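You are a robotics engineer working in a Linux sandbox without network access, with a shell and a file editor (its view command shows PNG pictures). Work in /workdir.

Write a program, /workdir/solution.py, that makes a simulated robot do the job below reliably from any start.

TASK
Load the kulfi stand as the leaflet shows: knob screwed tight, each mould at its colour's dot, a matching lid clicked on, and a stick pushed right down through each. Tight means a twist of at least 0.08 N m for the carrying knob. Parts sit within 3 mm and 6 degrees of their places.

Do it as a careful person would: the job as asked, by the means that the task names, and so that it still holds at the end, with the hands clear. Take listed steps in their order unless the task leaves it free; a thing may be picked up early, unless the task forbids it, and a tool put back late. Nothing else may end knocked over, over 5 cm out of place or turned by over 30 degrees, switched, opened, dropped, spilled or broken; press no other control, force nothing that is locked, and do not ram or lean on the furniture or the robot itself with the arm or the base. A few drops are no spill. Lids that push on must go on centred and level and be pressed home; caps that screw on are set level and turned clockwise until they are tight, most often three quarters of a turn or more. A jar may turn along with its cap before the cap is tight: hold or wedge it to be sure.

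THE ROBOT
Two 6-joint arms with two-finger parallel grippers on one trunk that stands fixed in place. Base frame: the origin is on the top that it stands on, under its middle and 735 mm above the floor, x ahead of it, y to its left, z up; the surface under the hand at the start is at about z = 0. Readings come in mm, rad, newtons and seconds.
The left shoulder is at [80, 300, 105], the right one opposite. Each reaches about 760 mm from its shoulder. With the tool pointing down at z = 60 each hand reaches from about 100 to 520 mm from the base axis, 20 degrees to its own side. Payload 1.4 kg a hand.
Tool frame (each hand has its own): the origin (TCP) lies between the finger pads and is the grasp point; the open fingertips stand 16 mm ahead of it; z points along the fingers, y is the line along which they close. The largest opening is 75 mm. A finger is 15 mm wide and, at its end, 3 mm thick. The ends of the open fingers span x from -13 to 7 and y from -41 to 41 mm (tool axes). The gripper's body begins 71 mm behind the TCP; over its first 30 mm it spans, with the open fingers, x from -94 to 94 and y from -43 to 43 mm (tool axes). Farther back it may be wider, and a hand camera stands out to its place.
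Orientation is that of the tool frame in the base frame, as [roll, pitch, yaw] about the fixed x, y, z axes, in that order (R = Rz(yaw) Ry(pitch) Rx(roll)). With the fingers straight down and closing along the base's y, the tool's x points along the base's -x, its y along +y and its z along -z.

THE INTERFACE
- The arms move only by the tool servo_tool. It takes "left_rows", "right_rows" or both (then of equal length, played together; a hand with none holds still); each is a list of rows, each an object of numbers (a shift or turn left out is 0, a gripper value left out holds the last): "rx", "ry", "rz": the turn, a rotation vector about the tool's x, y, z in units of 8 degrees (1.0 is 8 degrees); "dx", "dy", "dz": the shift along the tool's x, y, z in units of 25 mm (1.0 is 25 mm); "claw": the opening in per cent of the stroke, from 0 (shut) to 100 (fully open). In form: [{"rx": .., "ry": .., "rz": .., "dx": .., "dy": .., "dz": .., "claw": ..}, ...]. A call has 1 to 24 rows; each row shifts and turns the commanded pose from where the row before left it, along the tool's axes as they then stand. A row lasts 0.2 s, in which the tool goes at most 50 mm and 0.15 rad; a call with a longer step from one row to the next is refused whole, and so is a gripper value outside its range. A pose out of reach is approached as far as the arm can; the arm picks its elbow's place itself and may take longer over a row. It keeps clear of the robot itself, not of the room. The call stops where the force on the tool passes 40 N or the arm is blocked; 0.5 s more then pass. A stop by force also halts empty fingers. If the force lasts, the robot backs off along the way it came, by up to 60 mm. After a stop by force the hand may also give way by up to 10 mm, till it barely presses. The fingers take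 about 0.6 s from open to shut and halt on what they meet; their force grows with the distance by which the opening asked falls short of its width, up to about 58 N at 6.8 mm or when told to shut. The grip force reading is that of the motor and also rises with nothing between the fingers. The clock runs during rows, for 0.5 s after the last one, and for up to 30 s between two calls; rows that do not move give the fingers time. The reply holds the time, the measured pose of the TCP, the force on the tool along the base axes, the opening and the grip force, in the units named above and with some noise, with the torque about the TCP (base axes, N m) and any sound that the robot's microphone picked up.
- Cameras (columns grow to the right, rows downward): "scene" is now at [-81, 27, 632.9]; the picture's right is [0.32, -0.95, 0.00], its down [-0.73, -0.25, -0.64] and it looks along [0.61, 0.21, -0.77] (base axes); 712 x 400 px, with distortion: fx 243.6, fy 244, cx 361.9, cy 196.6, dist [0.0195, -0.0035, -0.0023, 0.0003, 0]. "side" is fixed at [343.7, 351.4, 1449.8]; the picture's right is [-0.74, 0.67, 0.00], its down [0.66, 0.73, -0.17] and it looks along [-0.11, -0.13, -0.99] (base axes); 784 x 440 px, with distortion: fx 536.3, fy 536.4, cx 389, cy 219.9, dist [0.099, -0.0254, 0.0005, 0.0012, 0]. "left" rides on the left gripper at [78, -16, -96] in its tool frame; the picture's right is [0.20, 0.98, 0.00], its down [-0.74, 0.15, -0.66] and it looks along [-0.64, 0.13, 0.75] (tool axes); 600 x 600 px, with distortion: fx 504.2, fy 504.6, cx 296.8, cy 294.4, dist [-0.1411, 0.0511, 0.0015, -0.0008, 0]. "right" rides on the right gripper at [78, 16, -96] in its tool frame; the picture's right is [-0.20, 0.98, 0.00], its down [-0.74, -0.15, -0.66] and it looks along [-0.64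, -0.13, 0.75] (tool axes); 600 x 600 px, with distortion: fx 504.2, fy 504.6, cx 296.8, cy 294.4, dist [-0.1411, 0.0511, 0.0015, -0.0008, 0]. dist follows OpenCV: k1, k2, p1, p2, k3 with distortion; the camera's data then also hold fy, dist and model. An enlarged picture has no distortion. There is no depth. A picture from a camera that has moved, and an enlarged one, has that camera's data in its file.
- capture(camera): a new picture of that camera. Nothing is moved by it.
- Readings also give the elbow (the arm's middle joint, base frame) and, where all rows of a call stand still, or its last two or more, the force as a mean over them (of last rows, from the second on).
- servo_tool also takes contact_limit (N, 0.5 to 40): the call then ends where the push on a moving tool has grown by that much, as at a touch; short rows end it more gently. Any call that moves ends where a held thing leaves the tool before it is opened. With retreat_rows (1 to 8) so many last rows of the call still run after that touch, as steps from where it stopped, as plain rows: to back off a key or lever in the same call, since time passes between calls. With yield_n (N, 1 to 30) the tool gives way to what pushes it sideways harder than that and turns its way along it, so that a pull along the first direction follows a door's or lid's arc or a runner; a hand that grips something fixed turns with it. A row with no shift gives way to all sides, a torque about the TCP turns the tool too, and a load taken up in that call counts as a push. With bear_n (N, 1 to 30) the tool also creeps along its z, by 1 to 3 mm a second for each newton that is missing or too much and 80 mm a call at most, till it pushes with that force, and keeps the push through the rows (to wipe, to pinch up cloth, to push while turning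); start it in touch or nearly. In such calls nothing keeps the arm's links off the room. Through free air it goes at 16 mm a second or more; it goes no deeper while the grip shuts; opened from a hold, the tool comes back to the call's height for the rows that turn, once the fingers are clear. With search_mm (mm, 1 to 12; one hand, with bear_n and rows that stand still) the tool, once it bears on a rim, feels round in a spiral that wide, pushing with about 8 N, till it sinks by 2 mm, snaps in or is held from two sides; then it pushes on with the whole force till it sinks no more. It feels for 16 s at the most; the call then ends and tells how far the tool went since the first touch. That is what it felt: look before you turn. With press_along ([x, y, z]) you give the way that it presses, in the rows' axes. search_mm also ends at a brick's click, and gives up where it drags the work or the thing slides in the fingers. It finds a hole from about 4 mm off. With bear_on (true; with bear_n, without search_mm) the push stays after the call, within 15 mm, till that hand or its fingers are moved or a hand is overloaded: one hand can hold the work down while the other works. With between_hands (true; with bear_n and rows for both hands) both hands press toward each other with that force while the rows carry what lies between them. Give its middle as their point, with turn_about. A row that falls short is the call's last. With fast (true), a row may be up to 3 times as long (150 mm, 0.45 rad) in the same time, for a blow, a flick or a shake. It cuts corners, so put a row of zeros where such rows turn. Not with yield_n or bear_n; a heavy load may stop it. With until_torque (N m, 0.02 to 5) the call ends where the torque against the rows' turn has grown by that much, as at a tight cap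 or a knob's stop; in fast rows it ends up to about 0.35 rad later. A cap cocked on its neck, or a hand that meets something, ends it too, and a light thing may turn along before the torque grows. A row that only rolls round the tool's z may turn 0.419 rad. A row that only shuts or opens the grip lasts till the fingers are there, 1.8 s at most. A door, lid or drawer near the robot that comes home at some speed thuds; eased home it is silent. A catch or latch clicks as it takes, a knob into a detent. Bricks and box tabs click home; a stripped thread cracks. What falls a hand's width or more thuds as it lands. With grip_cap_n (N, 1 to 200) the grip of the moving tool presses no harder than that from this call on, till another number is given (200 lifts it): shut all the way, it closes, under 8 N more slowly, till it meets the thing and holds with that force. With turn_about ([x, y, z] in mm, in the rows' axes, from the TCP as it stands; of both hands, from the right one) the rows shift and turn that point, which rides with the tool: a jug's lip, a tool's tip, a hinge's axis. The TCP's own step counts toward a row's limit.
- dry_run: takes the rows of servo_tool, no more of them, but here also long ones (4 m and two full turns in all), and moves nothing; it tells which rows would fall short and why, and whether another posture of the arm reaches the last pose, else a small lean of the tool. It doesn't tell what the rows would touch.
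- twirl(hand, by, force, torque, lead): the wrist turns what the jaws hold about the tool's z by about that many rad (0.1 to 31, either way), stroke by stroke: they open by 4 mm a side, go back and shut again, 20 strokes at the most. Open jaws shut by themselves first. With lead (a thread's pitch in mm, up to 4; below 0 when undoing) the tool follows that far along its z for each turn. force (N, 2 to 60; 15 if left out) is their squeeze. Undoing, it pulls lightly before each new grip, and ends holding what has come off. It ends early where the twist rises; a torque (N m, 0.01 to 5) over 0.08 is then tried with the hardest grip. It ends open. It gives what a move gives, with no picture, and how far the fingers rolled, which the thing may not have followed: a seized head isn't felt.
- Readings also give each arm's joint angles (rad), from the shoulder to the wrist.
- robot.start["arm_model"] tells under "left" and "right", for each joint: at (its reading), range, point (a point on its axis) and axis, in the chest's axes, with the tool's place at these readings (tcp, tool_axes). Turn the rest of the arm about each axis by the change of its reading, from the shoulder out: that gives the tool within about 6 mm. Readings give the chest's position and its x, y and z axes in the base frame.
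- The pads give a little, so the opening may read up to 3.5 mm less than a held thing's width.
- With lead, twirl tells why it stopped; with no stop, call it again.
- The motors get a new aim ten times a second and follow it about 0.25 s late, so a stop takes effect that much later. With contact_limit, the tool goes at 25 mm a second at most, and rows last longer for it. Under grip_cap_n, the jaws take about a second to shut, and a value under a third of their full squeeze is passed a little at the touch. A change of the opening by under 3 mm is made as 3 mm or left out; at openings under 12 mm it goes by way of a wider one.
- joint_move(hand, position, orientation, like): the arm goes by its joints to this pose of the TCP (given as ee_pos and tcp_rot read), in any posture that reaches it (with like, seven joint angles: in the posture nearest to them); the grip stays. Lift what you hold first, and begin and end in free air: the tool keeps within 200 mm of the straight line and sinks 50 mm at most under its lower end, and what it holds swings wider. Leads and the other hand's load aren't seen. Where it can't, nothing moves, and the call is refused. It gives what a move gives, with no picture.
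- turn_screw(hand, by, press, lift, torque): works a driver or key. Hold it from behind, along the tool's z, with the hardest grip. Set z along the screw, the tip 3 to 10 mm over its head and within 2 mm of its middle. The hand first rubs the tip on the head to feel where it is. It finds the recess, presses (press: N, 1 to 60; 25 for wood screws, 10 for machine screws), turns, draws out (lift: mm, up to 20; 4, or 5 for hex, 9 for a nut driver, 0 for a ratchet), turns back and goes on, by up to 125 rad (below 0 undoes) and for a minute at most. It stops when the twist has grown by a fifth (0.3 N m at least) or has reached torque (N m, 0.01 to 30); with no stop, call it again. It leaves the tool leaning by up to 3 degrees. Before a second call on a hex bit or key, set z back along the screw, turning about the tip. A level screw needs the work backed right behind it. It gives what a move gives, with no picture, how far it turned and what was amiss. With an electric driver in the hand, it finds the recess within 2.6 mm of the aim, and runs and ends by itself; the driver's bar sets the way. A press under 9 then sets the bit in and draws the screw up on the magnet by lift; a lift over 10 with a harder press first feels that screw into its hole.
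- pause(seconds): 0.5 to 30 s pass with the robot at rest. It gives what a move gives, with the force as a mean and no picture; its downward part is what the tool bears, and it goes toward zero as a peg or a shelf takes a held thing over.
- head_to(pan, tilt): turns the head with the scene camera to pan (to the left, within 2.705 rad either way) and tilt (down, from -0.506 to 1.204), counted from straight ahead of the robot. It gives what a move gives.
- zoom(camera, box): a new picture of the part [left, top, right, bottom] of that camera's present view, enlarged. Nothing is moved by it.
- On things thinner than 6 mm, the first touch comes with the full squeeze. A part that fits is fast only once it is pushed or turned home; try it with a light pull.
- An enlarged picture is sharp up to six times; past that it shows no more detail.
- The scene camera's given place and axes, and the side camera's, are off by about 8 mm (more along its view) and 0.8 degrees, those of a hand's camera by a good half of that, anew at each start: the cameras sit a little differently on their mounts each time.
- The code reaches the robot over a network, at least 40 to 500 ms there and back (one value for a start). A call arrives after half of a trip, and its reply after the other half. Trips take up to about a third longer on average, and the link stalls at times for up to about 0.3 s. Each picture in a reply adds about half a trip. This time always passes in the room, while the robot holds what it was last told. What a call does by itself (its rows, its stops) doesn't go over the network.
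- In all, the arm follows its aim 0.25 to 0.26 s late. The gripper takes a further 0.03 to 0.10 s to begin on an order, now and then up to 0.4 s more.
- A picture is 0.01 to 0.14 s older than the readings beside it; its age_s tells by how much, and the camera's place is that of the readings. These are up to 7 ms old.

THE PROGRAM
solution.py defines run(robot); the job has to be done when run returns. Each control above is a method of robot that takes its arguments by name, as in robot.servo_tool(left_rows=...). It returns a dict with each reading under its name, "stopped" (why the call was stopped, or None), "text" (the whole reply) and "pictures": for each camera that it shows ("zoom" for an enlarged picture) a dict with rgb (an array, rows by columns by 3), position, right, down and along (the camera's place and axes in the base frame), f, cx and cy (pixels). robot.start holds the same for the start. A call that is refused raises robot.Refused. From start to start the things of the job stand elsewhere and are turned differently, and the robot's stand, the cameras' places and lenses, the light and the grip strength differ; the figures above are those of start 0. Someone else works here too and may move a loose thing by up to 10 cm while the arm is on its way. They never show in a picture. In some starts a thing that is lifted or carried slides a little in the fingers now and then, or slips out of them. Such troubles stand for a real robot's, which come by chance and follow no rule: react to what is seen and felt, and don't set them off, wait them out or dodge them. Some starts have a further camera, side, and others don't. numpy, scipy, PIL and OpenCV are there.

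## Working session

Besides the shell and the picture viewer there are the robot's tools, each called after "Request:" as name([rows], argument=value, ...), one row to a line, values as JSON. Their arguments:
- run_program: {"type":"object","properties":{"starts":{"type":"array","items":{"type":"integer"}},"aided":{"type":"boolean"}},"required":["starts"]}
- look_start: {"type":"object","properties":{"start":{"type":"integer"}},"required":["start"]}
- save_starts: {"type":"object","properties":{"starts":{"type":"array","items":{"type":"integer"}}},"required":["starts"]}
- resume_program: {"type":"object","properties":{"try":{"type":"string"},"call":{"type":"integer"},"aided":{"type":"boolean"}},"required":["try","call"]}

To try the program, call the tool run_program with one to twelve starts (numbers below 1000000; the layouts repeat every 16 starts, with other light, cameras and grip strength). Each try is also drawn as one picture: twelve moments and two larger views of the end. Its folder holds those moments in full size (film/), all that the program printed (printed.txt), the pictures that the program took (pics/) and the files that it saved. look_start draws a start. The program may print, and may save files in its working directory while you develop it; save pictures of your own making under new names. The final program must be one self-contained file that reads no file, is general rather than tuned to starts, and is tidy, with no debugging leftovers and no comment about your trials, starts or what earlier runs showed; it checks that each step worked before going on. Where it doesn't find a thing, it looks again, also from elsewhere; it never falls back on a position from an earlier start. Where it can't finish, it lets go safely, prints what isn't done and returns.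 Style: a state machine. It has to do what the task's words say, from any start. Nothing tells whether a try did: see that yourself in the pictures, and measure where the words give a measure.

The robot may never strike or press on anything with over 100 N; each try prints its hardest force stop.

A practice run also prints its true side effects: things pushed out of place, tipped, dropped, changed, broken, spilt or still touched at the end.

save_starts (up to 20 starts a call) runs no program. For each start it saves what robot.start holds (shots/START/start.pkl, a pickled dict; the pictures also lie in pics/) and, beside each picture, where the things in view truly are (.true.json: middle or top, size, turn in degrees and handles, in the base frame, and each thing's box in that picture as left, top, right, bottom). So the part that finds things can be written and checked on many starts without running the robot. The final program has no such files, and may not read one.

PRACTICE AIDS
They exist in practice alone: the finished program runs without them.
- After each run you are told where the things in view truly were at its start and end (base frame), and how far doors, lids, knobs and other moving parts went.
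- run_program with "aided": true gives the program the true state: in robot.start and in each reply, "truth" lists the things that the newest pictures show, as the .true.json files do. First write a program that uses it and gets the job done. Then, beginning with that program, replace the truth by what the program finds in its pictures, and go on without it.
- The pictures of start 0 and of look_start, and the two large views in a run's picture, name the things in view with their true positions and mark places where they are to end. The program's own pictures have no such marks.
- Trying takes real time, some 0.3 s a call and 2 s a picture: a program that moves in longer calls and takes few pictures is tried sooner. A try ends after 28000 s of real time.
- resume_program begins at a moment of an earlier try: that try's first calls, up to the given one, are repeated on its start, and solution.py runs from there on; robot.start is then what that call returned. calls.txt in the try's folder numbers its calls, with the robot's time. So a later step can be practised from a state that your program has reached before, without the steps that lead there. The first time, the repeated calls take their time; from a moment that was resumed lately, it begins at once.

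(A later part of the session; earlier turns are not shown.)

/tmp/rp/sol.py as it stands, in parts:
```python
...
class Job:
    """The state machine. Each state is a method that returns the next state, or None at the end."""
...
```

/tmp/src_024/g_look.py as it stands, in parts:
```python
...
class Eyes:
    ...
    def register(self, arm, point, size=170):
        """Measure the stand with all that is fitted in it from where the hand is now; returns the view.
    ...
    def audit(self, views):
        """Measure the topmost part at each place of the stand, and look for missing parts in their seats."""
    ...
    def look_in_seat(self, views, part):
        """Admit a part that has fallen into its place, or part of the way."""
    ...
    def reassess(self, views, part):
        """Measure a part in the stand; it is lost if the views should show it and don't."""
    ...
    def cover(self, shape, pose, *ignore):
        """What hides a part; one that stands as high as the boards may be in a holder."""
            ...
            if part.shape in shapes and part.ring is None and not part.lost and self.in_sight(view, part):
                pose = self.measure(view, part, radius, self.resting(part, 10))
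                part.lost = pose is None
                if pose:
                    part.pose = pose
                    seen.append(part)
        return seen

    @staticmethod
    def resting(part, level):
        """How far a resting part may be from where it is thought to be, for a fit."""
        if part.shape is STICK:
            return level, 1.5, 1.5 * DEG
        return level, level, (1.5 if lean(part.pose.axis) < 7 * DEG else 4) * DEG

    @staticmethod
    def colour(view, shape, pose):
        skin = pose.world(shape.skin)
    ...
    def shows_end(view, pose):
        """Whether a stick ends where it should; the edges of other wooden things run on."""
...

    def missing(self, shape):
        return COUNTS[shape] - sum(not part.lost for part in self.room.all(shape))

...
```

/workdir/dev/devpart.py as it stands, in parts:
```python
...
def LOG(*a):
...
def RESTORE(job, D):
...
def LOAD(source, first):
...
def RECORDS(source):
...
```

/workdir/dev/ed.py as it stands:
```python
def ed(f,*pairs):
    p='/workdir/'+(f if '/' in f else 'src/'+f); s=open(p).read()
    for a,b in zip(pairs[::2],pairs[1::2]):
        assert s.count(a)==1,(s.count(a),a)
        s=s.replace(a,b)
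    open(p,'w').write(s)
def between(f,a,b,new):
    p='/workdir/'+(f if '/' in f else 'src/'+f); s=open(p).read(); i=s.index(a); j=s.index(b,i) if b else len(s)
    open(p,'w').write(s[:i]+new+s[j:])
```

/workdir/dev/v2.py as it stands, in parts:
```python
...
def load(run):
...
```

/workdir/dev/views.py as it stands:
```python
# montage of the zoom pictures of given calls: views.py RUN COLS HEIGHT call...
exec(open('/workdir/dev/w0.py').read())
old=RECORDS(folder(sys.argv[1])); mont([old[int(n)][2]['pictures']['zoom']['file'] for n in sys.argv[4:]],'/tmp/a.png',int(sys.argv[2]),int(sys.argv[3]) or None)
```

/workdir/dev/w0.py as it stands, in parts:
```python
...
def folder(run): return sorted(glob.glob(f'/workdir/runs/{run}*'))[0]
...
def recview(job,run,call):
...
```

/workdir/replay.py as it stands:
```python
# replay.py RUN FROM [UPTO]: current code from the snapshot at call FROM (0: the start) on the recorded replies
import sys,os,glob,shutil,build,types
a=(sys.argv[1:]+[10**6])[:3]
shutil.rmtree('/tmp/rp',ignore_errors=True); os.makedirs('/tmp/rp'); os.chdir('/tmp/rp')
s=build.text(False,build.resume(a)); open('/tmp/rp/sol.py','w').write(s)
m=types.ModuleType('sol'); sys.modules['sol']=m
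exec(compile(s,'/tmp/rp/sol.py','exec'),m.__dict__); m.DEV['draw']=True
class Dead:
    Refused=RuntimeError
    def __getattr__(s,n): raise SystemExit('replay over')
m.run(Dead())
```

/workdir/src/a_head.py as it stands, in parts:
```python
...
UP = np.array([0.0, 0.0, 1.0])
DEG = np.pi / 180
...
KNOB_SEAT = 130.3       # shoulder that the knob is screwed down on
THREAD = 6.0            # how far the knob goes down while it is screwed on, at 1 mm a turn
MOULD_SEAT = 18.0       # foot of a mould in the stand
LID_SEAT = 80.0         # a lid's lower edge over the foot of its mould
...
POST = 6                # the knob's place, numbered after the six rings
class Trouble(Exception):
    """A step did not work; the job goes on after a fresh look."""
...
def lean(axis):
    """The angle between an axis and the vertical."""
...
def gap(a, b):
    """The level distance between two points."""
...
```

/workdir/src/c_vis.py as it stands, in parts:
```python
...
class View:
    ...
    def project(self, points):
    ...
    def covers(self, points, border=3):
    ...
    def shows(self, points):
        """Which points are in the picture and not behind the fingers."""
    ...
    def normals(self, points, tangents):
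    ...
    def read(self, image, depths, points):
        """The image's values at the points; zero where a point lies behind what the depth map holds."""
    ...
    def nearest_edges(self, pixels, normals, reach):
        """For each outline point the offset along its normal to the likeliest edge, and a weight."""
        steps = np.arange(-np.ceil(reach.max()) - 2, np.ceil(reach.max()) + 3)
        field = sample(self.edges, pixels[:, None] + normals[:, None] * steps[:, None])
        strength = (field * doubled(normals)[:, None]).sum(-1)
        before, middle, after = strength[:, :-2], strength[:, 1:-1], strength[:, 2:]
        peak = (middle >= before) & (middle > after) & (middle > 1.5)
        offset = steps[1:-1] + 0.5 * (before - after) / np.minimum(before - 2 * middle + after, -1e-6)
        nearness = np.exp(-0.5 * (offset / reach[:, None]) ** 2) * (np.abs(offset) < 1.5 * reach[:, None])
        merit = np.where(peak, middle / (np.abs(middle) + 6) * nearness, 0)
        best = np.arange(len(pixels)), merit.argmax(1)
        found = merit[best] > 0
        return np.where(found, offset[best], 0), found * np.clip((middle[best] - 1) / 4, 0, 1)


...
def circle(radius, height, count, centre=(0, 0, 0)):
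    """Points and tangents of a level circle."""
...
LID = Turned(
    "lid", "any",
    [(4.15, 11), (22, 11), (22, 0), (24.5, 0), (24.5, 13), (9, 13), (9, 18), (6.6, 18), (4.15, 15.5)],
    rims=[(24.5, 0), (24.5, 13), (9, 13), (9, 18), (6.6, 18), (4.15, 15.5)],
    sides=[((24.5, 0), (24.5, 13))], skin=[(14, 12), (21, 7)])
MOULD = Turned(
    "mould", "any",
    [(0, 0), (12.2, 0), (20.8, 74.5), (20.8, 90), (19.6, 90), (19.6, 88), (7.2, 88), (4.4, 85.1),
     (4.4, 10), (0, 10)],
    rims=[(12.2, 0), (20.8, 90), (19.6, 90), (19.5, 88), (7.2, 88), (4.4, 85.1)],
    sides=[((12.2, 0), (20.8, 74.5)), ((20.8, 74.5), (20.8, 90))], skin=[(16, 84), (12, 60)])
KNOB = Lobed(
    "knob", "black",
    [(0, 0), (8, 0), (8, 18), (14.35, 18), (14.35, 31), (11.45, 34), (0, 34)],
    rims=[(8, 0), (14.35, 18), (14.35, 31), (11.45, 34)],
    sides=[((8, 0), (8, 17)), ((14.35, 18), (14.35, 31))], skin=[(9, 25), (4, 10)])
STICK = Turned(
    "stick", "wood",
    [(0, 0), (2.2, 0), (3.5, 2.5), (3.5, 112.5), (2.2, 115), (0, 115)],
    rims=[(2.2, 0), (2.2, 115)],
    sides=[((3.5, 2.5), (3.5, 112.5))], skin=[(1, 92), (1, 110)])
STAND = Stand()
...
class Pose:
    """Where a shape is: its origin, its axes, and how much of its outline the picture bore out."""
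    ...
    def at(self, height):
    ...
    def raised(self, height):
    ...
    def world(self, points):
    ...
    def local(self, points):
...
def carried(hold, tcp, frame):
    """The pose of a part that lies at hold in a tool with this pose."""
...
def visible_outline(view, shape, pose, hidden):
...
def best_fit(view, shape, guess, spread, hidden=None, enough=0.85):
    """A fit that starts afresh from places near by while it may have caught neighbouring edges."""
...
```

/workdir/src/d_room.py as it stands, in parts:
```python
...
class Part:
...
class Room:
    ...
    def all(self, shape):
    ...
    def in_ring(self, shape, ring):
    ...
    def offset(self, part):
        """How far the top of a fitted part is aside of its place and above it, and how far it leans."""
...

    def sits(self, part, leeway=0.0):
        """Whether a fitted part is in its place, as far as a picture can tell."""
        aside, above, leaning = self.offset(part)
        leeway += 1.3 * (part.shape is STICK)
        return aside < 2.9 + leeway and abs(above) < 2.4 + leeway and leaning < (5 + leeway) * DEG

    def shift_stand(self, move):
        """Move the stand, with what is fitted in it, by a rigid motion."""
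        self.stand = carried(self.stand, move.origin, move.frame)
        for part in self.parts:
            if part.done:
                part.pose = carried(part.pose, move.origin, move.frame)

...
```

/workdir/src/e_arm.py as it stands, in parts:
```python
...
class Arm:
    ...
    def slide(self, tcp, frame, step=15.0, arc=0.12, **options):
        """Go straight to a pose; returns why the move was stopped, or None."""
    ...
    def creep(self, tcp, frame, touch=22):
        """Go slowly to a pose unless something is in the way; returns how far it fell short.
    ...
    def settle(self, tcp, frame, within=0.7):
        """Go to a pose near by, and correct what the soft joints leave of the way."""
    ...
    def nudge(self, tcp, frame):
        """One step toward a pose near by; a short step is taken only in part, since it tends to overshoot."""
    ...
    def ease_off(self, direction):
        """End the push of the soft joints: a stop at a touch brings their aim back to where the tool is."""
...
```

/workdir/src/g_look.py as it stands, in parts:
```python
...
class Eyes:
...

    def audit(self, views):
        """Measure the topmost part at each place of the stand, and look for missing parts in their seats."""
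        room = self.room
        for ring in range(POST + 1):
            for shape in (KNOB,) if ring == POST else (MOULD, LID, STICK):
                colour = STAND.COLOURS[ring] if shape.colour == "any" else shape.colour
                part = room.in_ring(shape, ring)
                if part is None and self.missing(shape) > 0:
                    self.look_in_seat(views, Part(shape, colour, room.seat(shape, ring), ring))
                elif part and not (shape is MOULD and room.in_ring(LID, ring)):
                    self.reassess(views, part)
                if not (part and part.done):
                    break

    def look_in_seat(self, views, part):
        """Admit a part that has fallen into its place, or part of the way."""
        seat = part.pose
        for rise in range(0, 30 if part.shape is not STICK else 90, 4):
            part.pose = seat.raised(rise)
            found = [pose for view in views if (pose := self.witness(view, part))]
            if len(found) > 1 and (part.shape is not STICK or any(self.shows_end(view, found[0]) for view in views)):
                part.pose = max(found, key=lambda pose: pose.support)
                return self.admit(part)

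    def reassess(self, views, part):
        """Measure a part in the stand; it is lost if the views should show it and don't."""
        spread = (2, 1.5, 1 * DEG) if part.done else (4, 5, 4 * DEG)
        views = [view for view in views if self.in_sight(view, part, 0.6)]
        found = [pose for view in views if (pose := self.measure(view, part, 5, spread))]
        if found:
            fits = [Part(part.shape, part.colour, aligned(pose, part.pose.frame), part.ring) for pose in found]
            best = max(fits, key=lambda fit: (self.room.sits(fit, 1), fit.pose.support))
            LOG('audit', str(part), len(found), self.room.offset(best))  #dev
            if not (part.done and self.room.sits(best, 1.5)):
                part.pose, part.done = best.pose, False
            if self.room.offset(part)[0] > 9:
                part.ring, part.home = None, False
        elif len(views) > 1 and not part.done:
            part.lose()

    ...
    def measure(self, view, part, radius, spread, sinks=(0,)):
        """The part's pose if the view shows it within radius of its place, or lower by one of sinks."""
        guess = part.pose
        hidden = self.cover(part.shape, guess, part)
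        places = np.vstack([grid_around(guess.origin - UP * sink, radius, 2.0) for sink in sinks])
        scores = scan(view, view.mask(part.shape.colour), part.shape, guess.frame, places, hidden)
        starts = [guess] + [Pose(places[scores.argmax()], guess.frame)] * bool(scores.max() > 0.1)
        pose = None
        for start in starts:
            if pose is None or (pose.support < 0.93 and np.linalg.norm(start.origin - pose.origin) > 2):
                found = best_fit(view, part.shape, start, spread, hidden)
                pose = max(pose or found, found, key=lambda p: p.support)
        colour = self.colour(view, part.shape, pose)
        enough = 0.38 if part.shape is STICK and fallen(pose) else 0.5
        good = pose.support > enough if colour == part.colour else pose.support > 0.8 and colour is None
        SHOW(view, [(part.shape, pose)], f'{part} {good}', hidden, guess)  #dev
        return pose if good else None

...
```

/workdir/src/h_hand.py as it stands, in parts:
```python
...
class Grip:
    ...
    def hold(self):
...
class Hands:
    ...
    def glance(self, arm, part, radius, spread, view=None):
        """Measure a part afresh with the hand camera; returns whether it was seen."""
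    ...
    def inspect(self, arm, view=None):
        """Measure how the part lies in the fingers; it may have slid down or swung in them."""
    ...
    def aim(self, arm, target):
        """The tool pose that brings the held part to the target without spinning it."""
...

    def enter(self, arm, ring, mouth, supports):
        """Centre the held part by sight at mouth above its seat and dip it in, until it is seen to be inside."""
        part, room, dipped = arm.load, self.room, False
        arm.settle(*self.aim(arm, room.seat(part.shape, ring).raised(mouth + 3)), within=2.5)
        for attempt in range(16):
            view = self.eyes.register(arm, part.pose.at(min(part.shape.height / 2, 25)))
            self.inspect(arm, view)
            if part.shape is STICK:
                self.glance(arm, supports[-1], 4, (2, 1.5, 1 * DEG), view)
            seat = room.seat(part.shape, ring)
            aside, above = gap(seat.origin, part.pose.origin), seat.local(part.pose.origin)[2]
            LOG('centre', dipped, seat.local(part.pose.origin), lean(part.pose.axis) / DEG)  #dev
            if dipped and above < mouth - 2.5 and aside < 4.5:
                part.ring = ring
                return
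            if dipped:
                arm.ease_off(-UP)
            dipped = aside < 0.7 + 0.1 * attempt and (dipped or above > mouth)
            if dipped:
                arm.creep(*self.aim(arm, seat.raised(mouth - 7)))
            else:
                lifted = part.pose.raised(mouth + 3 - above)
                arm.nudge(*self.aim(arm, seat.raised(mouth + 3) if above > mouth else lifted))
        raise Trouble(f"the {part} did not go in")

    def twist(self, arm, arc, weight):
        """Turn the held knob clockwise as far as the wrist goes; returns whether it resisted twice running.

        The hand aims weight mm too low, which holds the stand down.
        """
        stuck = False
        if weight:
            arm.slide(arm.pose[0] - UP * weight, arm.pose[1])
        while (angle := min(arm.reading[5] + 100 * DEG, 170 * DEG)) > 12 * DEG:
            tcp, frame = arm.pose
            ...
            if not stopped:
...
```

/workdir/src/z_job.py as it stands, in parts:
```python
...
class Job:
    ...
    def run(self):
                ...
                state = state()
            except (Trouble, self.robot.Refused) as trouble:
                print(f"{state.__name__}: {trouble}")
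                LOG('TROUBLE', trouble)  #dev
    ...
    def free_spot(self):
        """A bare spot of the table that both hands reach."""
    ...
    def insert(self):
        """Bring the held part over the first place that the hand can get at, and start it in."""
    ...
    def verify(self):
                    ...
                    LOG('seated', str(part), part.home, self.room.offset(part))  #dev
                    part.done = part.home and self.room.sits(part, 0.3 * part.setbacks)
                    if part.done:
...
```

```bash
cd /workdir; python3 - <<'EOF'
import sys; sys.path.insert(0,'dev')
from ed import *
between('h_hand.py','    def enter(self','    def twist(self','''    def enter(self, arm, ring, mouth, supports):
        """Centre the held part by sight at mouth above its seat and dip it in, until it is seen to be inside."""
        part, room, dips = arm.load, self.room, 0
        arm.settle(*self.aim(arm, room.seat(part.shape, ring).raised(mouth + 3)), within=2.5)
        for attempt in range(16):
            view = self.eyes.register(arm, part.pose.at(min(part.shape.height / 2, 25)))
            self.inspect(arm, view)
            if part.shape is STICK:
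                self.glance(arm, supports[-1], 4, (2, 1.5, 1 * DEG), view)
            seat = room.seat(part.shape, ring)
            aside, above = gap(seat.origin, part.pose.origin), seat.local(part.pose.origin)[2]
            LOG('centre', dips, seat.local(part.pose.origin), lean(part.pose.axis) / DEG)  #dev
            if dips and above < mouth - 3.5 and aside < 4.5:
                part.ring = ring
                return
            if dips:
                arm.ease_off(-UP)
            if dips == 1 and aside < 2 or dips == 0 and aside < 0.7 + 0.1 * attempt:
                arm.creep(*self.aim(arm, seat.raised(mouth - 8)))
                dips += 1
            elif dips:
                arm.slide(arm.pose[0] + UP * (mouth + 5 - above), arm.pose[1])
                dips = 0
            else:
                arm.nudge(*self.aim(arm, seat.raised(mouth + 3)))
        raise Trouble(f"the {part} did not go in")

''')
ed('a_head.py','THREAD = 6.0            # how far the knob goes down while it is screwed on, at 1 mm a turn\n','')
# a stick keeps its place along its length unless an end shows
between('g_look.py','        starts = [guess] + [Pose(places','        colour = self.colour(view, part.shape, pose)','''        pose, lead = best_fit(view, part.shape, guess, spread, hidden), Pose(places[scores.argmax()], guess.frame)
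        loose = part.shape is STICK and not self.shows_end(view, pose)
        if scores.max() > 0.1 and (loose or pose.support < 0.93) and np.linalg.norm(lead.origin - pose.origin) > 2:
            other = best_fit(view, part.shape, lead, spread, hidden)
            ended = part.shape is STICK and self.shows_end(view, other)
            if other.support + 0.15 * ended > pose.support + 0.15 * (part.shape is STICK and not loose):
                pose, loose = other, part.shape is STICK and not ended
        if loose:
            pose.origin = pose.at((guess.origin - pose.origin) @ pose.axis)
''')
between('g_look.py','    def audit(self','    def look_in_seat','''    def audit(self, views):
        """Measure the topmost part at each place of the stand, and look for the next one in its seat."""
        room = self.room
        for ring in range(POST + 1):
            shapes = (KNOB,) if ring == POST else (MOULD, LID, STICK)
            stack = [part for shape in shapes if (part := room.in_ring(shape, ring))]
            if stack:
                self.reassess(views, stack[-1])
            for shape in shapes[len(stack):][:1]:
                if all(part.done for part in stack) and self.missing(shape) > 0:
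                    colour = STAND.COLOURS[ring] if shape.colour == "any" else shape.colour
                    self.look_in_seat(views, Part(shape, colour, room.seat(shape, ring), ring))

''')
ed('g_look.py','''            if not (part.done and self.room.sits(best, 1.5)):
                part.pose, part.done = best.pose, False
''','''            part.pose, part.done = best.pose, part.done and self.room.sits(best, 2)
''')
between('d_room.py','    def sits(self','    def shift_stand','''    def sits(self, part, leeway=0.0):
        """Whether a fitted part is down in its place, as far as a picture can tell; its seat centres it."""
        aside, above, leaning = self.offset(part)
        return aside < 4.5 + leeway and -4 - leeway < above < 2.6 + leeway and leaning < (5 + leeway) * DEG

''')
ed('z_job.py','0.3 * part.setbacks)','0.5 * part.setbacks)')
EOF
sed -n '/def measure/,/return pose if good/p' src/g_look.py
```

```text
    def measure(self, view, part, radius, spread, sinks=(0,)):
        """The part's pose if the view shows it within radius of its place, or lower by one of sinks."""
        guess = part.pose
        hidden = self.cover(part.shape, guess, part)
        places = np.vstack([grid_around(guess.origin - UP * sink, radius, 2.0) for sink in sinks])
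        scores = scan(view, view.mask(part.shape.colour), part.shape, guess.frame, places, hidden)
        pose, lead = best_fit(view, part.shape, guess, spread, hidden), Pose(places[scores.argmax()], guess.frame)
        loose = part.shape is STICK and not self.shows_end(view, pose)
        if scores.max() > 0.1 and (loose or pose.support < 0.93) and np.linalg.norm(lead.origin - pose.origin) > 2:
            other = best_fit(view, part.shape, lead, spread, hidden)
            ended = part.shape is STICK and self.shows_end(view, other)
            if other.support + 0.15 * ended > pose.support + 0.15 * (part.shape is STICK and not loose):
                pose, loose = other, part.shape is STICK and not ended
        if loose:
            pose.origin = pose.at((guess.origin - pose.origin) @ pose.axis)
        colour = self.colour(view, part.shape, pose)
        enough = 0.38 if part.shape is STICK and fallen(pose) else 0.5
        good = pose.support > enough if colour == part.colour else pose.support > 0.8 and colour is None
        SHOW(view, [(part.shape, pose)], f'{part} {good}', hidden, guess)  #dev
        return pose if good else None
```

```bash
cd /workdir; python3 - <<'EOF'
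import sys; sys.path.insert(0,'dev')
from ed import *
between('g_look.py','        pose, lead = best_fit(view, part.shape, guess','        colour = self.colour(view, part.shape, pose)','''
        def fitted(start):
            """A merit and a pose; a stick keeps its place along its length unless one of its ends shows."""
            found = best_fit(view, part.shape, start, spread, hidden)
            if part.shape is STICK and not self.shows_end(view, found, part):
                return found.support - 0.15, replace(found, origin=found.at((guess.origin - found.origin) @ found.axis))
            return found.support, found

        (merit, pose), lead = fitted(guess), places[scores.argmax()]
        if scores.max() > 0.1 and merit < 0.93 and np.linalg.norm(lead - pose.origin) > 2:
            pose = max((merit, pose), fitted(Pose(lead, guess.frame)), key=lambda pair: pair[0])[1]
''')
between('g_look.py','    @staticmethod\n    def shows_end','    def missing','''    def shows_end(self, view, pose, *ignore):
        """Whether a stick ends where it should; the edges of other wooden things run on."""
        points, tangents = visible_outline(view, STICK, pose, self.cover(STICK, pose, *ignore))
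        edges = view.nearest_edges(view.project(points), view.normals(points, tangents), np.ones(len(points)))[1]
        heights = pose.local(points)[:, 2]
        return any(end.sum() > 5 and edges[end].mean() > 0.7 for end in (heights < 2.4, heights > STICK.height - 2.4))

''')
ed('g_look.py','''            part.pose, part.done = best.pose, part.done and self.room.sits(best, 2)
''','''            if not (part.done and self.room.sits(best, 2)):
                part.pose, part.done = best.pose, False
''')
ed('c_vis.py','steps = np.arange(-np.ceil(reach.max()) - 2, np.ceil(reach.max()) + 3)','steps = np.arange(-np.ceil(reach.max(initial=1)) - 2, np.ceil(reach.max(initial=1)) + 3)')
EOF
cat > dev/y2.py <<'EOF'
# re-run stick inspections on recorded pictures
exec(open('/workdir/dev/x0.py').read())
run='025_start25'
L=open(folder(run)+'/log.txt').read().split('\n')
ins=[int(l.split('|')[0]) for l in L if 'STATE insert' in l]
R=RECORDS(folder(run))
for c in ins:
    job=at(run,c)
    if job.part.shape is not STICK or c>1110: continue
    arm=job.right; out=[]
    print('insert at',c,'hold',arm.hold.at(96).round(1),(arm.hold.axis/DEG).round(1))
    for n in range(c+1,c+26):
        if R[n][0]!='zoom':
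            if R[n][1].get('bear_n'): break
            continue
        v=recview(job,run,n); arm.load.pose=carried(arm.hold,*arm.pose)
        try:
            job.hands.inspect(arm,v); print('  ',n,arm.hold.at(96).round(1),(arm.hold.axis/DEG).round(1),round(arm.load.pose.support,2),job.eyes.shows_end(v,arm.load.pose,arm.load), v.covers(arm.load.pose.origin))
        except Trouble as t: print('  ',n,t)
EOF
python3 dev/y2.py
```

```text
insert at 931 hold [-3.  -0.1 -0.4] [-26.1  -0.  -51. ]
   935 [-2.7 -0.2  0. ] [-26.5   0.  -50.8] 0.9 True True
   936 [-2.4 -0.3  0. ] [-26.3   0.  -50.9] 0.94 True True
   938 [-2.2 -0.2 -0.1] [-26.1   0.1 -51. ] 0.93 True True
   940 [-2.  -0.2 -0.3] [-26.1   0.  -51. ] 0.91 True True
   942 [-1.9 -0.2 -0.4] [-26.    0.1 -51.1] 0.9 True True
   944 [-3.5 -0.5  1.3] [-26.9  -0.1 -50.6] 0.97 True True
   946 [-3.3 -0.4  1. ] [-26.9  -0.1 -50.6] 0.94 True True
   948 [-3.2 -0.4  0.8] [-26.7  -0.  -50.7] 0.98 True True
insert at 966 hold [-2.9 -0.4  1. ] [-26.7   0.1 -50.7]
   969 [-3.2 -0.6  1. ] [-27.5  -0.  -50.3] 0.89 True True
   970 [-3.5 -0.6  0.8] [-27.7  -0.1 -50.2] 0.86 True True
   972 [-3.5 -0.6  1. ] [-27.8  -0.1 -50.1] 0.86 True True
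   974 [-3.5 -0.6  1. ] [-27.7  -0.1 -50.2] 0.86 False True
insert at 993 hold [-2.4 -0.4 -0. ] [-26.6   0.1 -50.7]
   997 [-2.  -0.5  0.2] [-26.6   0.  -50.7] 0.92 True True
   998 [-1.9 -0.4 -0.1] [-26.6   0.  -50.7] 0.91 True True
   1000 [-1.8 -0.4  0. ] [-26.9  -0.  -50.6] 0.93 True True
   1002 [-1.6 -0.4 -0.1] [-26.6   0.  -50.7] 0.92 True True
   1004 [-1.4 -0.3 -0.2] [-26.5   0.1 -50.8] 0.93 False True
insert at 1024 hold [-3.6 -0.5 -1.2] [-26.8  -0.2 -50.6]
   1027 [-3.1 -0.6 -0.7] [-27.   -0.2 -50.5] 0.92 True True
   1028 [-2.9 -0.6 -0.9] [-27.   -0.2 -50.6] 0.95 True True
   1030 [-2.7 -0.6 -1. ] [-26.9  -0.2 -50.6] 0.87 True True
   1032 [-2.6 -0.6 -1.2] [-26.9  -0.2 -50.6] 0.85 True True
   1034 [-2.5 -0.6 -1.3] [-26.8  -0.2 -50.7] 0.91 False True
   1036 [-1.2 -0.3 -2.2] [-27.9  -0.3 -50. ] 0.91 True True
   1038 [-1.3 -0.3 -2.2] [-28.   -0.3 -50. ] 0.88 True True
   1040 [-1.3 -0.4 -2.3] [-28.   -0.3 -50. ] 0.9 False True
   1042 [-1.2 -0.3 -2.3] [-27.8  -0.2 -50.1] 0.91 False True
insert at 1060 hold [-3.   0.2 -2.4] [-25.3   0.2 -51.4]
   1064 [-2.8 -0.  -1.6] [-25.7   0.2 -51.2] 0.9 True True
   1065 [-3.3 -0.1 -1.8] [-26.    0.1 -51. ] 0.86 True True
   1068 [11.8  0.8 -0.5] [  5.2   2.7 -57. ] 0.53 False True
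   1070 [10.6  1.2 -0.2] [-16.6   1.3 -54.8] 0.61 False True
   1072 [10.1  1.6 -0.1] [-17.    1.6 -54.7] 0.6 False True
   1074 [10.4  0.9 -0.2] [-16.6   1.  -54.8] 0.68 False True
   1076 [ 9.9  0.9 -0. ] [-17.2   1.1 -54.6] 0.73 False True
   1078 [9.2 1.5 0.2] [-18.1   1.5 -54.3] 0.6 False True
   1080 [ 7.   1.  -2.3] [-19.3   1.1 -54. ] 0.75 False True
   1082 [ 7.3  0.5 -2.7] [-19.2   0.6 -54. ] 0.66 False True
   1084 [ 6.8  1.  -2.5] [-19.4   1.  -53.9] 0.73 False True
insert at 1103 hold [-3.  -0.3  0.5] [-27.6  -0.2 -50.2]
   1106 [-2.7 -0.5  1.1] [-27.6  -0.1 -50.2] 0.89 True True
   1107 [-2.8 -0.4  0.8] [-27.8  -0.  -50.1] 0.87 True True
   1110 [-2.6 -0.4  0.7] [-27.6   0.  -50.2] 0.88 True True
   1112 [-2.6 -0.5  0.7] [-27.6  -0.  -50.2] 0.87 True True
   1114 [-2.5 -0.4  0.6] [-27.6   0.  -50.2] 0.87 True True
   1116 [-2.4 -0.4  0.5] [-27.9   0.7 -50. ] 0.8 False True
```

```bash
cd /workdir; awk -F'|' '$1>=1060 && $1<=1090' runs/025_start25/log.txt | grep -v "register" | cut -c1-190; python3 dev/views.py 025_start25 3 480 1065 1068 1070 1074 1082 1084
```

```text
1060|1525 see stick True sup 0.92 [ 347.55 -339.18   57.28] lean 0.71 d [-0.06  0.11  1.22]
1060|1525 hold [-3.03  0.16 -2.43] [-25.33   0.18 -51.39]
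1060|1525 STATE insert
1061|1528    servo r 8  [374.0, -232.5, 226.6] F [-3.8, 0.0, -6.8] T [0.02, -0.12, -0.04] o 5.6 54.6  
1062|1530    servo r 7  [274.8, -172.1, 270.0] F [0.6, -0.1, -0.3] T [0.05, -0.02, -0.05] o 5.6 55.1  
1063|1531    servo r 5  [224.8, -159.2, 220.8] F [1.4, -0.3, 2.1] T [0.02, -0.02, -0.06] o 5.6 55.1  
1064|1531 see stick True sup 0.9 [ 226.75 -159.95  129.49] lean 0.65 d [-0.04 -0.07 -0.98]
1064|1531 hold [-2.78  0.13 -1.46] [-25.72   0.18 -51.2 ]
1065|1531 see orange lid True sup 0.8 [ 223.35 -157.53   97.04] lean 0.77 d [-2.42  1.37  0.31]
1065|1531 settle [ -2.91   2.28 -10.01] 0.41
1066|1533    servo r 3  [220.8, -158.3, 208.4] F [2.0, -0.6, 2.4] T [-0.02, 0.04, 0.04] o 5.6 55.1  
1066|1533 settle [2.63 2.04 2.1 ] 1.06
1067|1534    servo r 1  [221.6, -157.6, 208.9] F [2.3, 3.1, 4.2] T [-0.11, 0.11, -0.08] o 5.6 55.6  
1067|1534 settle [1.67 0.78 1.58] 0.69
1068|1534 see stick False sup 0.78 [ 222.06 -158.05  117.92] lean 0.34 d [0.12 0.22 0.46]
1068|1534 see stick True sup 0.62 [ 233.56 -150.33   91.9 ] lean 10.58 d [ -2.56  -2.28 -27.07]
1068|1534 hold [13.61  0.21 21.06] [-15.63   1.21 -55.11]
1068|1534 centre [11.21  1.31 48.49] 10.58
1069|1536    servo r 5  [231.1, -151.0, 237.5] F [-2.4, -0.3, -3.5] T [0.04, -0.07, -0.04] o 5.6 54.6  
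1070|1536 see stick True sup 0.53 [ 228.53 -155.1   118.35] lean 2.4 d [-0.07 -0.11 -0.57]
1070|1536 see stick True sup 0.56 [ 239.58 -147.16  116.21] lean 12.7 d [-2.48 -2.42 -4.89]
1070|1536 see stick True sup 0.62 [ 216.69 -162.9   121.93] lean 8.2 d [2.1  2.17 2.13]
1070|1536 hold [ 9.73  0.08 20.18] [-25.08   0.37 -51.51]
1070|1536 centre [-7.4  -0.04 79.99] 8.2
1071|1538    servo r 3  [222.7, -156.5, 233.0] F [5.9, 0.6, 7.0] T [-0.06, 0.16, 0.13] o 5.6 55.2  
1072|1538 see stick True sup 0.67 [ 221.69 -157.99  129.75] lean 0.29 d [ 0.25  0.26 13.2 ]
1072|1538 hold [4.06 0.23 8.46] [-24.97   0.43 -51.57]
1072|1538 centre [-1.68  0.97 87.25] 0.29
1073|1539    servo r 3  [224.0, -156.5, 221.7] F [1.8, 0.4, 1.1] T [-0.01, 0.09, 0.03] o 5.6 54.6  
1074|1539 see stick True sup 0.7 [ 224.46 -157.29  125.05] lean 0.82 d [0.06 0.41 6.7 ]
1074|1539 hold [1.03 0.09 2.85] [-24.51   0.38 -51.79]
1074|1539 centre [ 1.26 -0.03 82.48] 0.82
1075|1540    servo r 1  [224.0, -156.8, 215.3] F [3.4, 2.4, 5.5] T [-0.11, 0.09, -0.05] o 5.6 55.0  
1076|1540 see stick True sup 0.74 [ 224.77 -157.69   92.22] lean 1.39 d [ -0.33  -0.35 -26.09]
1076|1540 hold [13.18 -0.11 26.11] [-23.7    0.27 -52.16]
1076|1540 centre [ 1.16  0.08 49.74] 1.39
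1077|1542    servo r 5  [225.5, -154.5, 240.8] F [-1.1, -1.2, -2.4] T [0.06, -0.05, 0.04] o 5.6 55.0  
1078|1542 see stick True sup 0.62 [ 225.41 -156.1   128.68] lean 0.69 d [ 0.02  0.14 11.13]
1078|1542 hold [ 8.12  0.06 16.27] [-23.85   0.38 -52.09]
1078|1542 centre [ 3.56 -0.22 85.52] 0.69
1079|1544    servo r 3  [222.8, -156.5, 231.3] F [5.7, 1.2, 6.2] T [-0.06, 0.12, 0.08] o 5.6 54.9  
1080|1544 see stick True sup 0.7 [ 221.18 -159.76  131.08] lean 0.69 d [ 0.08 -0.13 12.03]
1080|1544 hold [2.59 0.07 5.51] [-24.13   0.38 -51.97]
1080|1544 centre [-2.42 -0.23 88.9 ] 0.69
1081|1546    servo r 3  [224.0, -155.5, 216.8] F [3.8, 0.4, 1.7] T [0.02, 0.07, 0.09] o 5.6 55.0  
1082|1546 see stick True sup 0.71 [ 224.26 -157.97  115.3 ] lean 0.46 d [ 0.27 -0.3  -1.39]
1082|1546 hold [3.25 0.12 7.34] [-23.83   0.49 -52.1 ]
1082|1546 centre [ 0.92  0.35 71.74] 0.46
1083|1548    servo r 6 {'contact_limit': 22} [224.4, -157.1, 195.5] F [1.1, 0.9, 1.6] T [-0.06, -0.03, -0.01] o 5.6 55.4  
1084|1548 see stick True sup 0.84 [ 224.73 -158.33   94.15] lean 0.32 d [-0.01 -0.    0.7 ]
1084|1548 hold [2.8  0.16 6.78] [-24.07   0.54 -51.99]
1084|1548 entered [ 1.03 -0.2  50.59]
1084|1548 STATE choose
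1084|1548 STATE push
1085|1551    servo r 10 {'contact_limit': 22} [223.7, -157.8, 153.5] F [0.3, 1.8, 1.5] T [-0.07, 0.06, -0.07] o 5.6 55.4  
1086|1553    servo r 8 {'bear_n': 13, 'press_along': [0.4220544312976285, -0.009381479056151961, 0.9065219494710206]} [223.5, -157.1, 134.3] F [-1.5, -0.9, 12.0] T [-0.26, 0.27, 0.01] o 5.6 
1087|1554    servo r 4 {'contact_limit': 0.5} [222.1, -158.2, 136.2] F [-2.1, -2.2, -0.6] T [-0.08, 0.07, 0.06] o 5.6 55.0 stopped in row 1 (right hand): the force on the tool changed by as 
1087|1554 after push (1.6925496665457054, -8.588150839329018, 0.02815490560801856)
1088|1554    servo r 1  [223.9, -157.6, 132.8] F [-1.5, -0.1, -0.9] T [-0.03, -0.01, -0.03] o 18.6 0.0  
1089|1557    servo r 8 {'contact_limit': 22} [225.2, -156.7, 163.2] F [-3.3, -3.3, -6.7] T [0.03, -0.08, -0.03] o 18.6 0.1  
1089|1557 STATE verify
1090|1557 see stick True sup 0.88 [ 223.16 -158.2    43.74] lean 0.07 d [-0.51  0.46  0.19]
1090|1557 seated stick True (0.9665984011135682, 0.34805956669887905, 0.005979117770951797)
1090|1557 STATE choose
1090|1557 STATE fetch
1090|1557 plan_grip stick cost 6.73 (96, 0, 26, 33)
```

View /tmp/a.png

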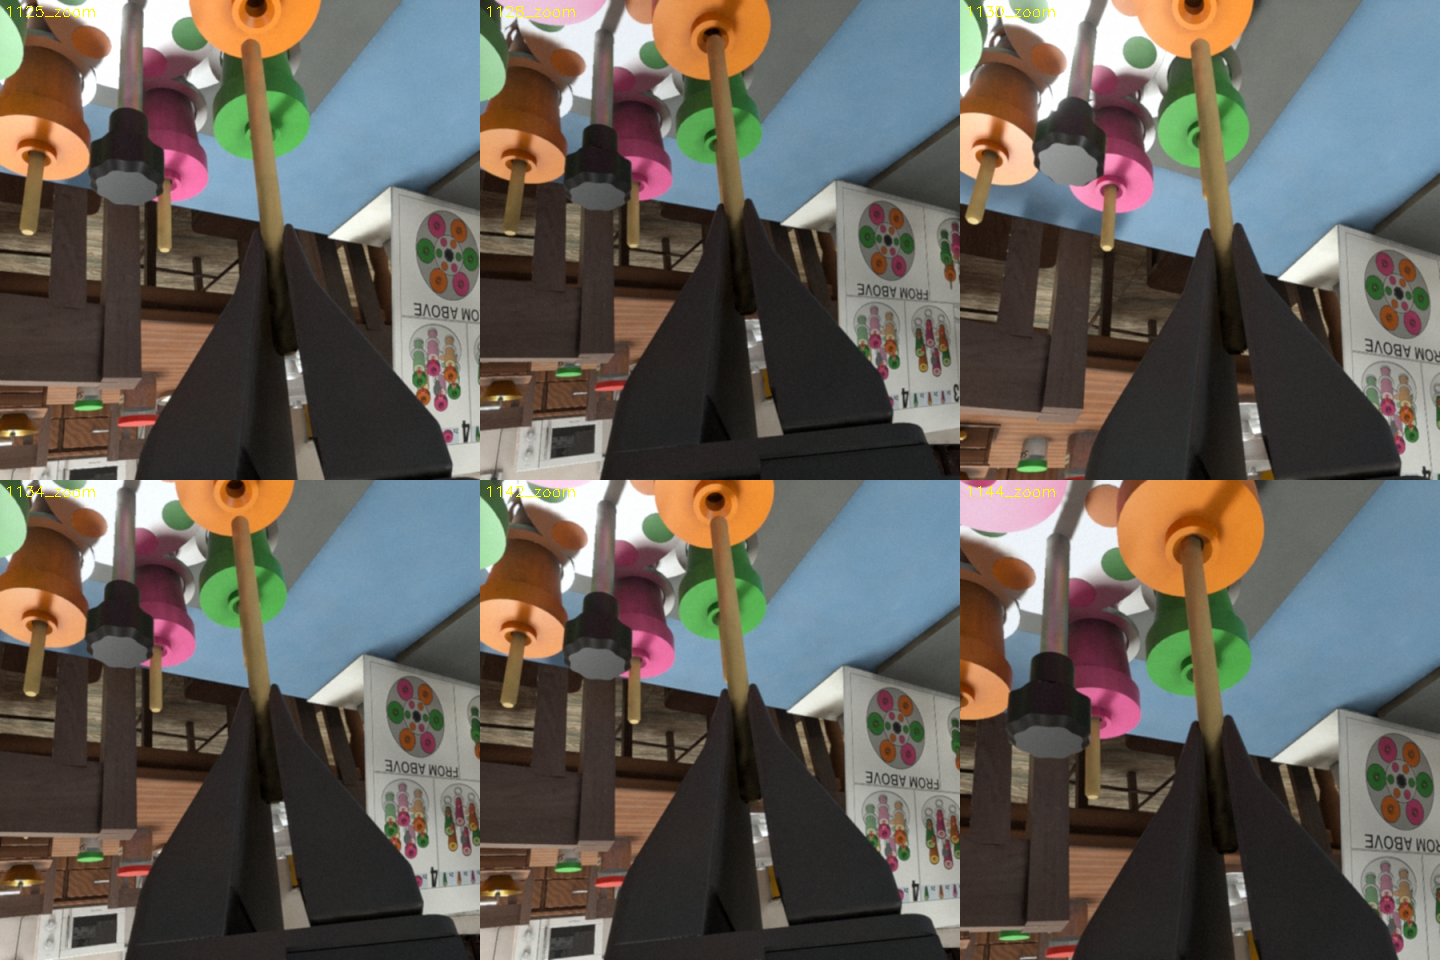

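```bash
cd /workdir; python3 - <<'EOF'
import sys; sys.path.insert(0,'dev')
from ed import *
ed('c_vis.py','skin=[(1, 92), (1, 110)])','skin=[(1, 58), (1, 76), (1, 93), (1, 110)])')
ed('g_look.py','pose.support > 0.8 and colour is None','pose.support > 0.75 and colour is None')
EOF
python3 dev/y2.py | sed -n '/at 1060/,$p'; cat dev/v5.py; ls cache
```

```text
insert at 1060 hold [-3.   0.2 -2.4] [-25.3   0.2 -51.4]
   1064 [-2.8 -0.  -1.6] [-25.7   0.2 -51.2] 0.9 True True
   1065 [-3.3 -0.1 -1.8] [-26.    0.1 -51. ] 0.86 True True
   1068 [-3.  -0.1 -1.3] [-26.    0.1 -51.1] 0.79 True True
   1070 [-3.  -0.1 -1.4] [-25.8   0.2 -51.1] 0.83 True True
   1072 [-3.2 -0.1 -1.4] [-26.    0.1 -51.1] 0.82 True True
   1074 [-3.  -0.2 -1.2] [-25.8   0.1 -51.2] 0.79 True True
   1076 [-3.1 -0.2 -1.3] [-25.8   0.1 -51.2] 0.8 True True
   1078 [-3.2 -0.2 -1.1] [-25.9   0.1 -51.1] 0.78 True True
   1080 [-3.2 -0.2 -1.3] [-25.9   0.1 -51.1] 0.84 True True
   1082 [-3.5 -0.2 -1.1] [-26.7   0.  -50.7] 0.76 False True
   1084 [-3.3 -0.2 -0.9] [-26.7   0.  -50.7] 0.91 True True
insert at 1103 hold [-3.  -0.3  0.5] [-27.6  -0.2 -50.2]
   1106 [-3.  -0.4  0.6] [-27.9  -0.  -50. ] 0.87 True True
   1107 [-3.  -0.4  0.4] [-27.9  -0.  -50. ] 0.86 True True
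   1110 [-3.  -0.4  0.2] [-27.9  -0.  -50.1] 0.86 True True
   1112 [-2.5 -0.4  0.6] [-27.6  -0.  -50.2] 0.86 True True
   1114 [-2.5 -0.4  0.5] [-27.5   0.  -50.2] 0.87 True True
   1116 [-2.4 -0.4  0.4] [-27.9   0.7 -50. ] 0.81 False True
exec(open('/workdir/dev/v2.py').read())
verbose=os.environ.get('V')
def SHOW(view,items,text,hidden=None,guess=None):
    sh,po=items[0]
    if verbose and 'discover' in text: print('   see',text,'view',views.index(view),'sup %.2f'%po.support,po.world(sh.middle),'axis',po.axis)
for run in sys.argv[1:] or RUNS:
    room,eyes,views,T=load(run); n=len(room.parts); t0=time.process_time()
    hints=eyes.census(views)
    print(run,'cpu %.0f'%(time.process_time()-t0),'missing',{s.name:eyes.missing(s) for s in COUNTS if eyes.missing(s)},'hints',[h.round() for h in hints])
    for p in room.parts[n:]:
        c=p.pose.world(p.shape.middle); t=min(T,key=lambda t:np.linalg.norm(c-t['centre']))
        if p.shape is not STICK or lean(p.pose.axis)>0.05 or np.linalg.norm(c-t['centre'])>20: print('   ',p,c,'lean %.0f'%(lean(p.pose.axis)/DEG),'sup %.2f'%p.pose.support,(t['name'],c-t['centre'],t.get('tilt')) if np.linalg.norm(c-t['centre'])<30 else '')
017_start0.pkl
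017_start1.pkl
017_start10.pkl
017_start13.pkl
017_start14.pkl
017_start3.pkl
017_start5.pkl
017_start8.pkl
018_start2_210.pkl
018_start9_402.pkl
022_start11_found.pkl
022_start6_found.pkl
dry.pkl
```

```bash
cd /workdir; python3 - <<'EOF'
import sys; sys.path.insert(0,'dev')
from ed import *
ed('z_job.py','''            except (Trouble, self.robot.Refused) as trouble:
''','''            except Exception as trouble:
                if not isinstance(trouble, Trouble): LOG('ERROR', traceback.format_exc())  #dev
''')
EOF
python3 dev/v5.py 2>&1 | cut -c1-170; python3 replay.py 025_start22 0 80 >/dev/null 2>&1; grep -E "TROUBLE|ERROR|STATE|part |calib" /tmp/rp/log.txt | cut -c1-150 | tail -32; ls /tmp/rp/snaps
```

```text
017_start0 cpu 14 missing {'mould': 1, 'lid': 1} hints [array([128., 435.,  19.]), array([183., 211.,  17.]), array([122., 438.,  20.]), array([182., 210.,  20.])]
    pink mould [364.18 509.85  56.51] lean 1 sup 0.74 ('rose kulfi mould', array([ 1.18,  4.85, -0.49]), 0)
    orange mould [213.7  509.68  57.42] lean 1 sup 0.70 ('mango kulfi mould', array([0.7 , 4.68, 0.42]), 0)
017_start1 cpu 13 missing {'mould': 1} hints [array([164., 490.,  20.])]
    pink mould [365.29 501.99  57.15] lean 2 sup 0.73 ('rose kulfi mould', array([ 2.29, -3.01,  0.15]), 0)
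    stick [ 274.67 -289.18   69.93] lean 3 sup 0.40 ('bamboo stick', array([-3.33, -4.18, -0.07]), 0)
    green lid [298.29 198.93  18.17] lean 29 sup 0.77 ('mould lid', array([ 2.29, -1.07, -1.83]), 29)
017_start3 cpu 6 missing {} hints []
    green lid [291.88 147.11  17.33] lean 22 sup 0.75 ('mould lid', array([-5.12,  1.11, -0.67]), 23)
017_start5 cpu 8 missing {} hints []
    orange mould [179.33 450.28  57.85] lean 1 sup 0.56 ('mango kulfi mould', array([-2.67,  1.28,  0.85]), 0)
    green lid [243.61 144.07  18.14] lean 27 sup 0.76 ('mould lid', array([-3.39,  0.07, -0.86]), 27)
017_start8 cpu 11 missing {'lid': 1} hints [array([162., 259.,  22.]), array([164., 260.,  20.])]
    orange mould [206.16 494.99  58.03] lean 1 sup 0.71 ('mango kulfi mould', array([-2.84,  0.99,  1.03]), 0)
    green mould [281.71 494.71  57.97] lean 1 sup 0.75 ('pista kulfi mould', array([-2.29, -0.29,  0.97]), 0)
    pink lid [160.55 338.01  19.84] lean 25 sup 0.68 ('mould lid', array([-2.45,  0.01,  0.84]), 26)
017_start10 cpu 14 missing {'mould': 1} hints [array([119., 479.,  20.]), array([110., 482.,  20.])]
017_start13 cpu 4 missing {} hints []
017_start14 cpu 4 missing {} hints []
39|72 calib n 28 rms 0.61 stand [ 231.52 -139.67   63.  ] [-0.4  0.4  0.   0.2  0.8 -1.6  0.1  0.2  0.2 -0.4  3.7 -2.7 -2.5 -0.9 -0. ] [-0.1 -0.1  0.8
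42|76 calib n 29 rms 0.6 stand [ 231.59 -139.64   63.  ] [-0.4  0.3  0.   0.2  0.8 -1.5  0.1  0.2  0.2 -0.3  3.7 -2.8 -1.9 -0.8 -0.1] [-0.1 -0.1  0.8 
45|82 calib n 32 rms 0.63 stand [ 230.94 -140.26   63.  ] [-0.4  0.4  0.   0.   0.4 -1.1  0.1  0.4  0.5 -0.3  3.3 -3.  -1.3 -0.4 -0. ] [-0.  -0.1  0.8
48|87 calib n 34 rms 0.65 stand [ 230.56 -140.42   63.  ] [-0.4  0.4  0.   0.   0.4 -1.1  0.1  0.3  0.5 -0.3  3.4 -3.1 -1.8 -0.3  0.2] [-0.  -0.1  0.8
51|92 calib n 36 rms 0.64 stand [ 230.45 -140.36   63.  ] [-0.4  0.4  0.   0.   0.4 -1.1  0.1  0.3  0.5 -0.3  3.4 -3.2 -2.  -0.3  0.1] [ 0.  -0.1  0.8
54|97 calib n 36 rms 0.64 stand [ 230.45 -140.36   63.  ] [-0.4  0.4  0.   0.   0.4 -1.1  0.1  0.3  0.5 -0.3  3.4 -3.2 -2.  -0.3  0.1] [ 0.  -0.1  0.8
57|100 calib n 39 rms 0.65 stand [ 230.68 -140.46   63.  ] [-0.4  0.6 -0.2  0.2  0.5 -1.   0.   0.2  0.4 -0.1  3.6 -3.1 -2.  -0.3  0.1] [ 0.  -0.1  0.
61|110 calib n 39 rms 0.64 stand [ 230.68 -140.46   63.  ] [-0.4  0.6 -0.2  0.2  0.5 -1.   0.   0.2  0.4 -0.1  3.6 -3.1 -2.  -0.3  0.1] [ 0.  -0.1  0.
65|121 calib n 39 rms 0.65 stand [ 230.8  -140.19   63.  ] [-0.3  0.6 -0.2  0.2  0.5 -1.   0.   0.2  0.4 -0.1  3.6 -3.1 -2.  -0.1  0.1] [-0.  -0.1  0.
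68|126 calib n 40 rms 0.65 stand [ 230.36 -140.26   63.  ] [-0.4  0.6 -0.2  0.1  0.5 -1.   0.1  0.2  0.4 -0.2  3.6 -3.1 -2.2 -0.   0.1] [-0.  -0.1  0.
71|132 calib n 40 rms 0.65 stand [ 230.39 -140.23   63.  ] [-0.4  0.6 -0.2  0.1  0.5 -1.   0.1  0.2  0.4 -0.2  3.6 -3.1 -2.2 -0.   0.1] [-0.  -0.1  0.
74|137 calib n 40 rms 0.65 stand [ 230.4  -140.21   63.  ] [-0.4  0.6 -0.2  0.1  0.5 -1.   0.1  0.2  0.4 -0.2  3.6 -3.1 -2.2  0.   0.1] [-0.  -0.1  0.
77|141 calib n 40 rms 0.65 stand [ 230.42 -140.19   63.  ] [-0.4  0.6 -0.2  0.1  0.5 -1.   0.1  0.2  0.4 -0.2  3.6 -3.1 -2.2  0.   0.1] [-0.  -0.1  0.
77|141 calib n 40 rms 0.68 stand [ 231.37 -140.38   63.  ] [-0.4  1.  -0.9  0.6  0.5 -1.  -0.1  0.2  0.4  0.1  3.6 -3.  -1.3  0.1  0.3] [ 0.1 -0.3  0.
77|141 part green lid [307.36 153.2    8.29] lean 0.0 err None
77|141 part orange lid [315.6  337.63  20.71] lean 0.0 err None
77|141 part pink lid [236.6  336.9   21.08] lean 0.0 err None
77|141 part green lid [270.86 243.06  21.28] lean 0.0 err None
77|141 part pink lid [157.48 336.74  21.13] lean 0.0 err None
77|141 part green mould [313.12 427.86  55.93] lean 0.0 err None
77|141 part pink mould [236.96 427.02  57.09] lean 0.0 err None
77|141 part pink mould [311.89 507.15  56.94] lean 0.0 err None
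77|141 part knob [322.27 -18.53  28.74] lean 0.0 err None
77|141 part green mould [234.87 507.25  56.69] lean 2.58 err None
77|141 part orange mould [160.69 427.57  58.56] lean 1.64 err None
77|141 part stick [ 315.94 -336.64   70.  ] lean 0.81 err None
77|141 part stick [ 295.7  -286.98   69.63] lean 0.81 err None
77|141 part stick [ 177.28 -333.53   69.53] lean 0.32 err None
77|141 part stick [ 246.81 -336.74   70.33] lean 0.57 err None
77|141 part stick [ 226.1  -287.5    69.41] lean 0.69 err None
77|141 part orange lid [168.73 200.68  21.33] lean 28.8 err None
77|141 STATE search
0.pkl
14.pkl
35.pkl
77.pkl
```

```bash
cd /workdir; cat > dev/y3.py <<'EOF'
exec(open('/workdir/dev/x0.py').read())
D=LOAD('/tmp/rp',77)
class R: Refused=RuntimeError
rb=R(); rb.start=D['start']; job=Job(rb); RESTORE(job,D)
room=job.room
im=np.dstack([room.bare*255]*3).astype(np.uint8)
spot=job.free_spot(); print(spot,[c.balance for c in job.eyes.calibration.cameras])
def px(p): return tuple(int(v) for v in ((p[1::-1]-room.CORNER[::-1])/room.CELL))
for p in room.parts: cv2.circle(im,px(p.pose.world(p.shape.middle)),int(p.shape.radius/2),(0,0,255),1)
cv2.circle(im,px(room.stand.origin),47,(255,0,0),1); cv2.circle(im,px(spot),12,(0,200,0),2)
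cv2.imwrite('/tmp/a.png',cv2.resize(im[::-1,::-1],None,fx=1.6,fy=1.6))
EOF
python3 dev/y3.py
```

```text
[160.  80.   0.] [array([0.93, 1.  , 1.09]), array([0.99, 1.  , 1.04]), array([0.95, 1.  , 1.07])]
```

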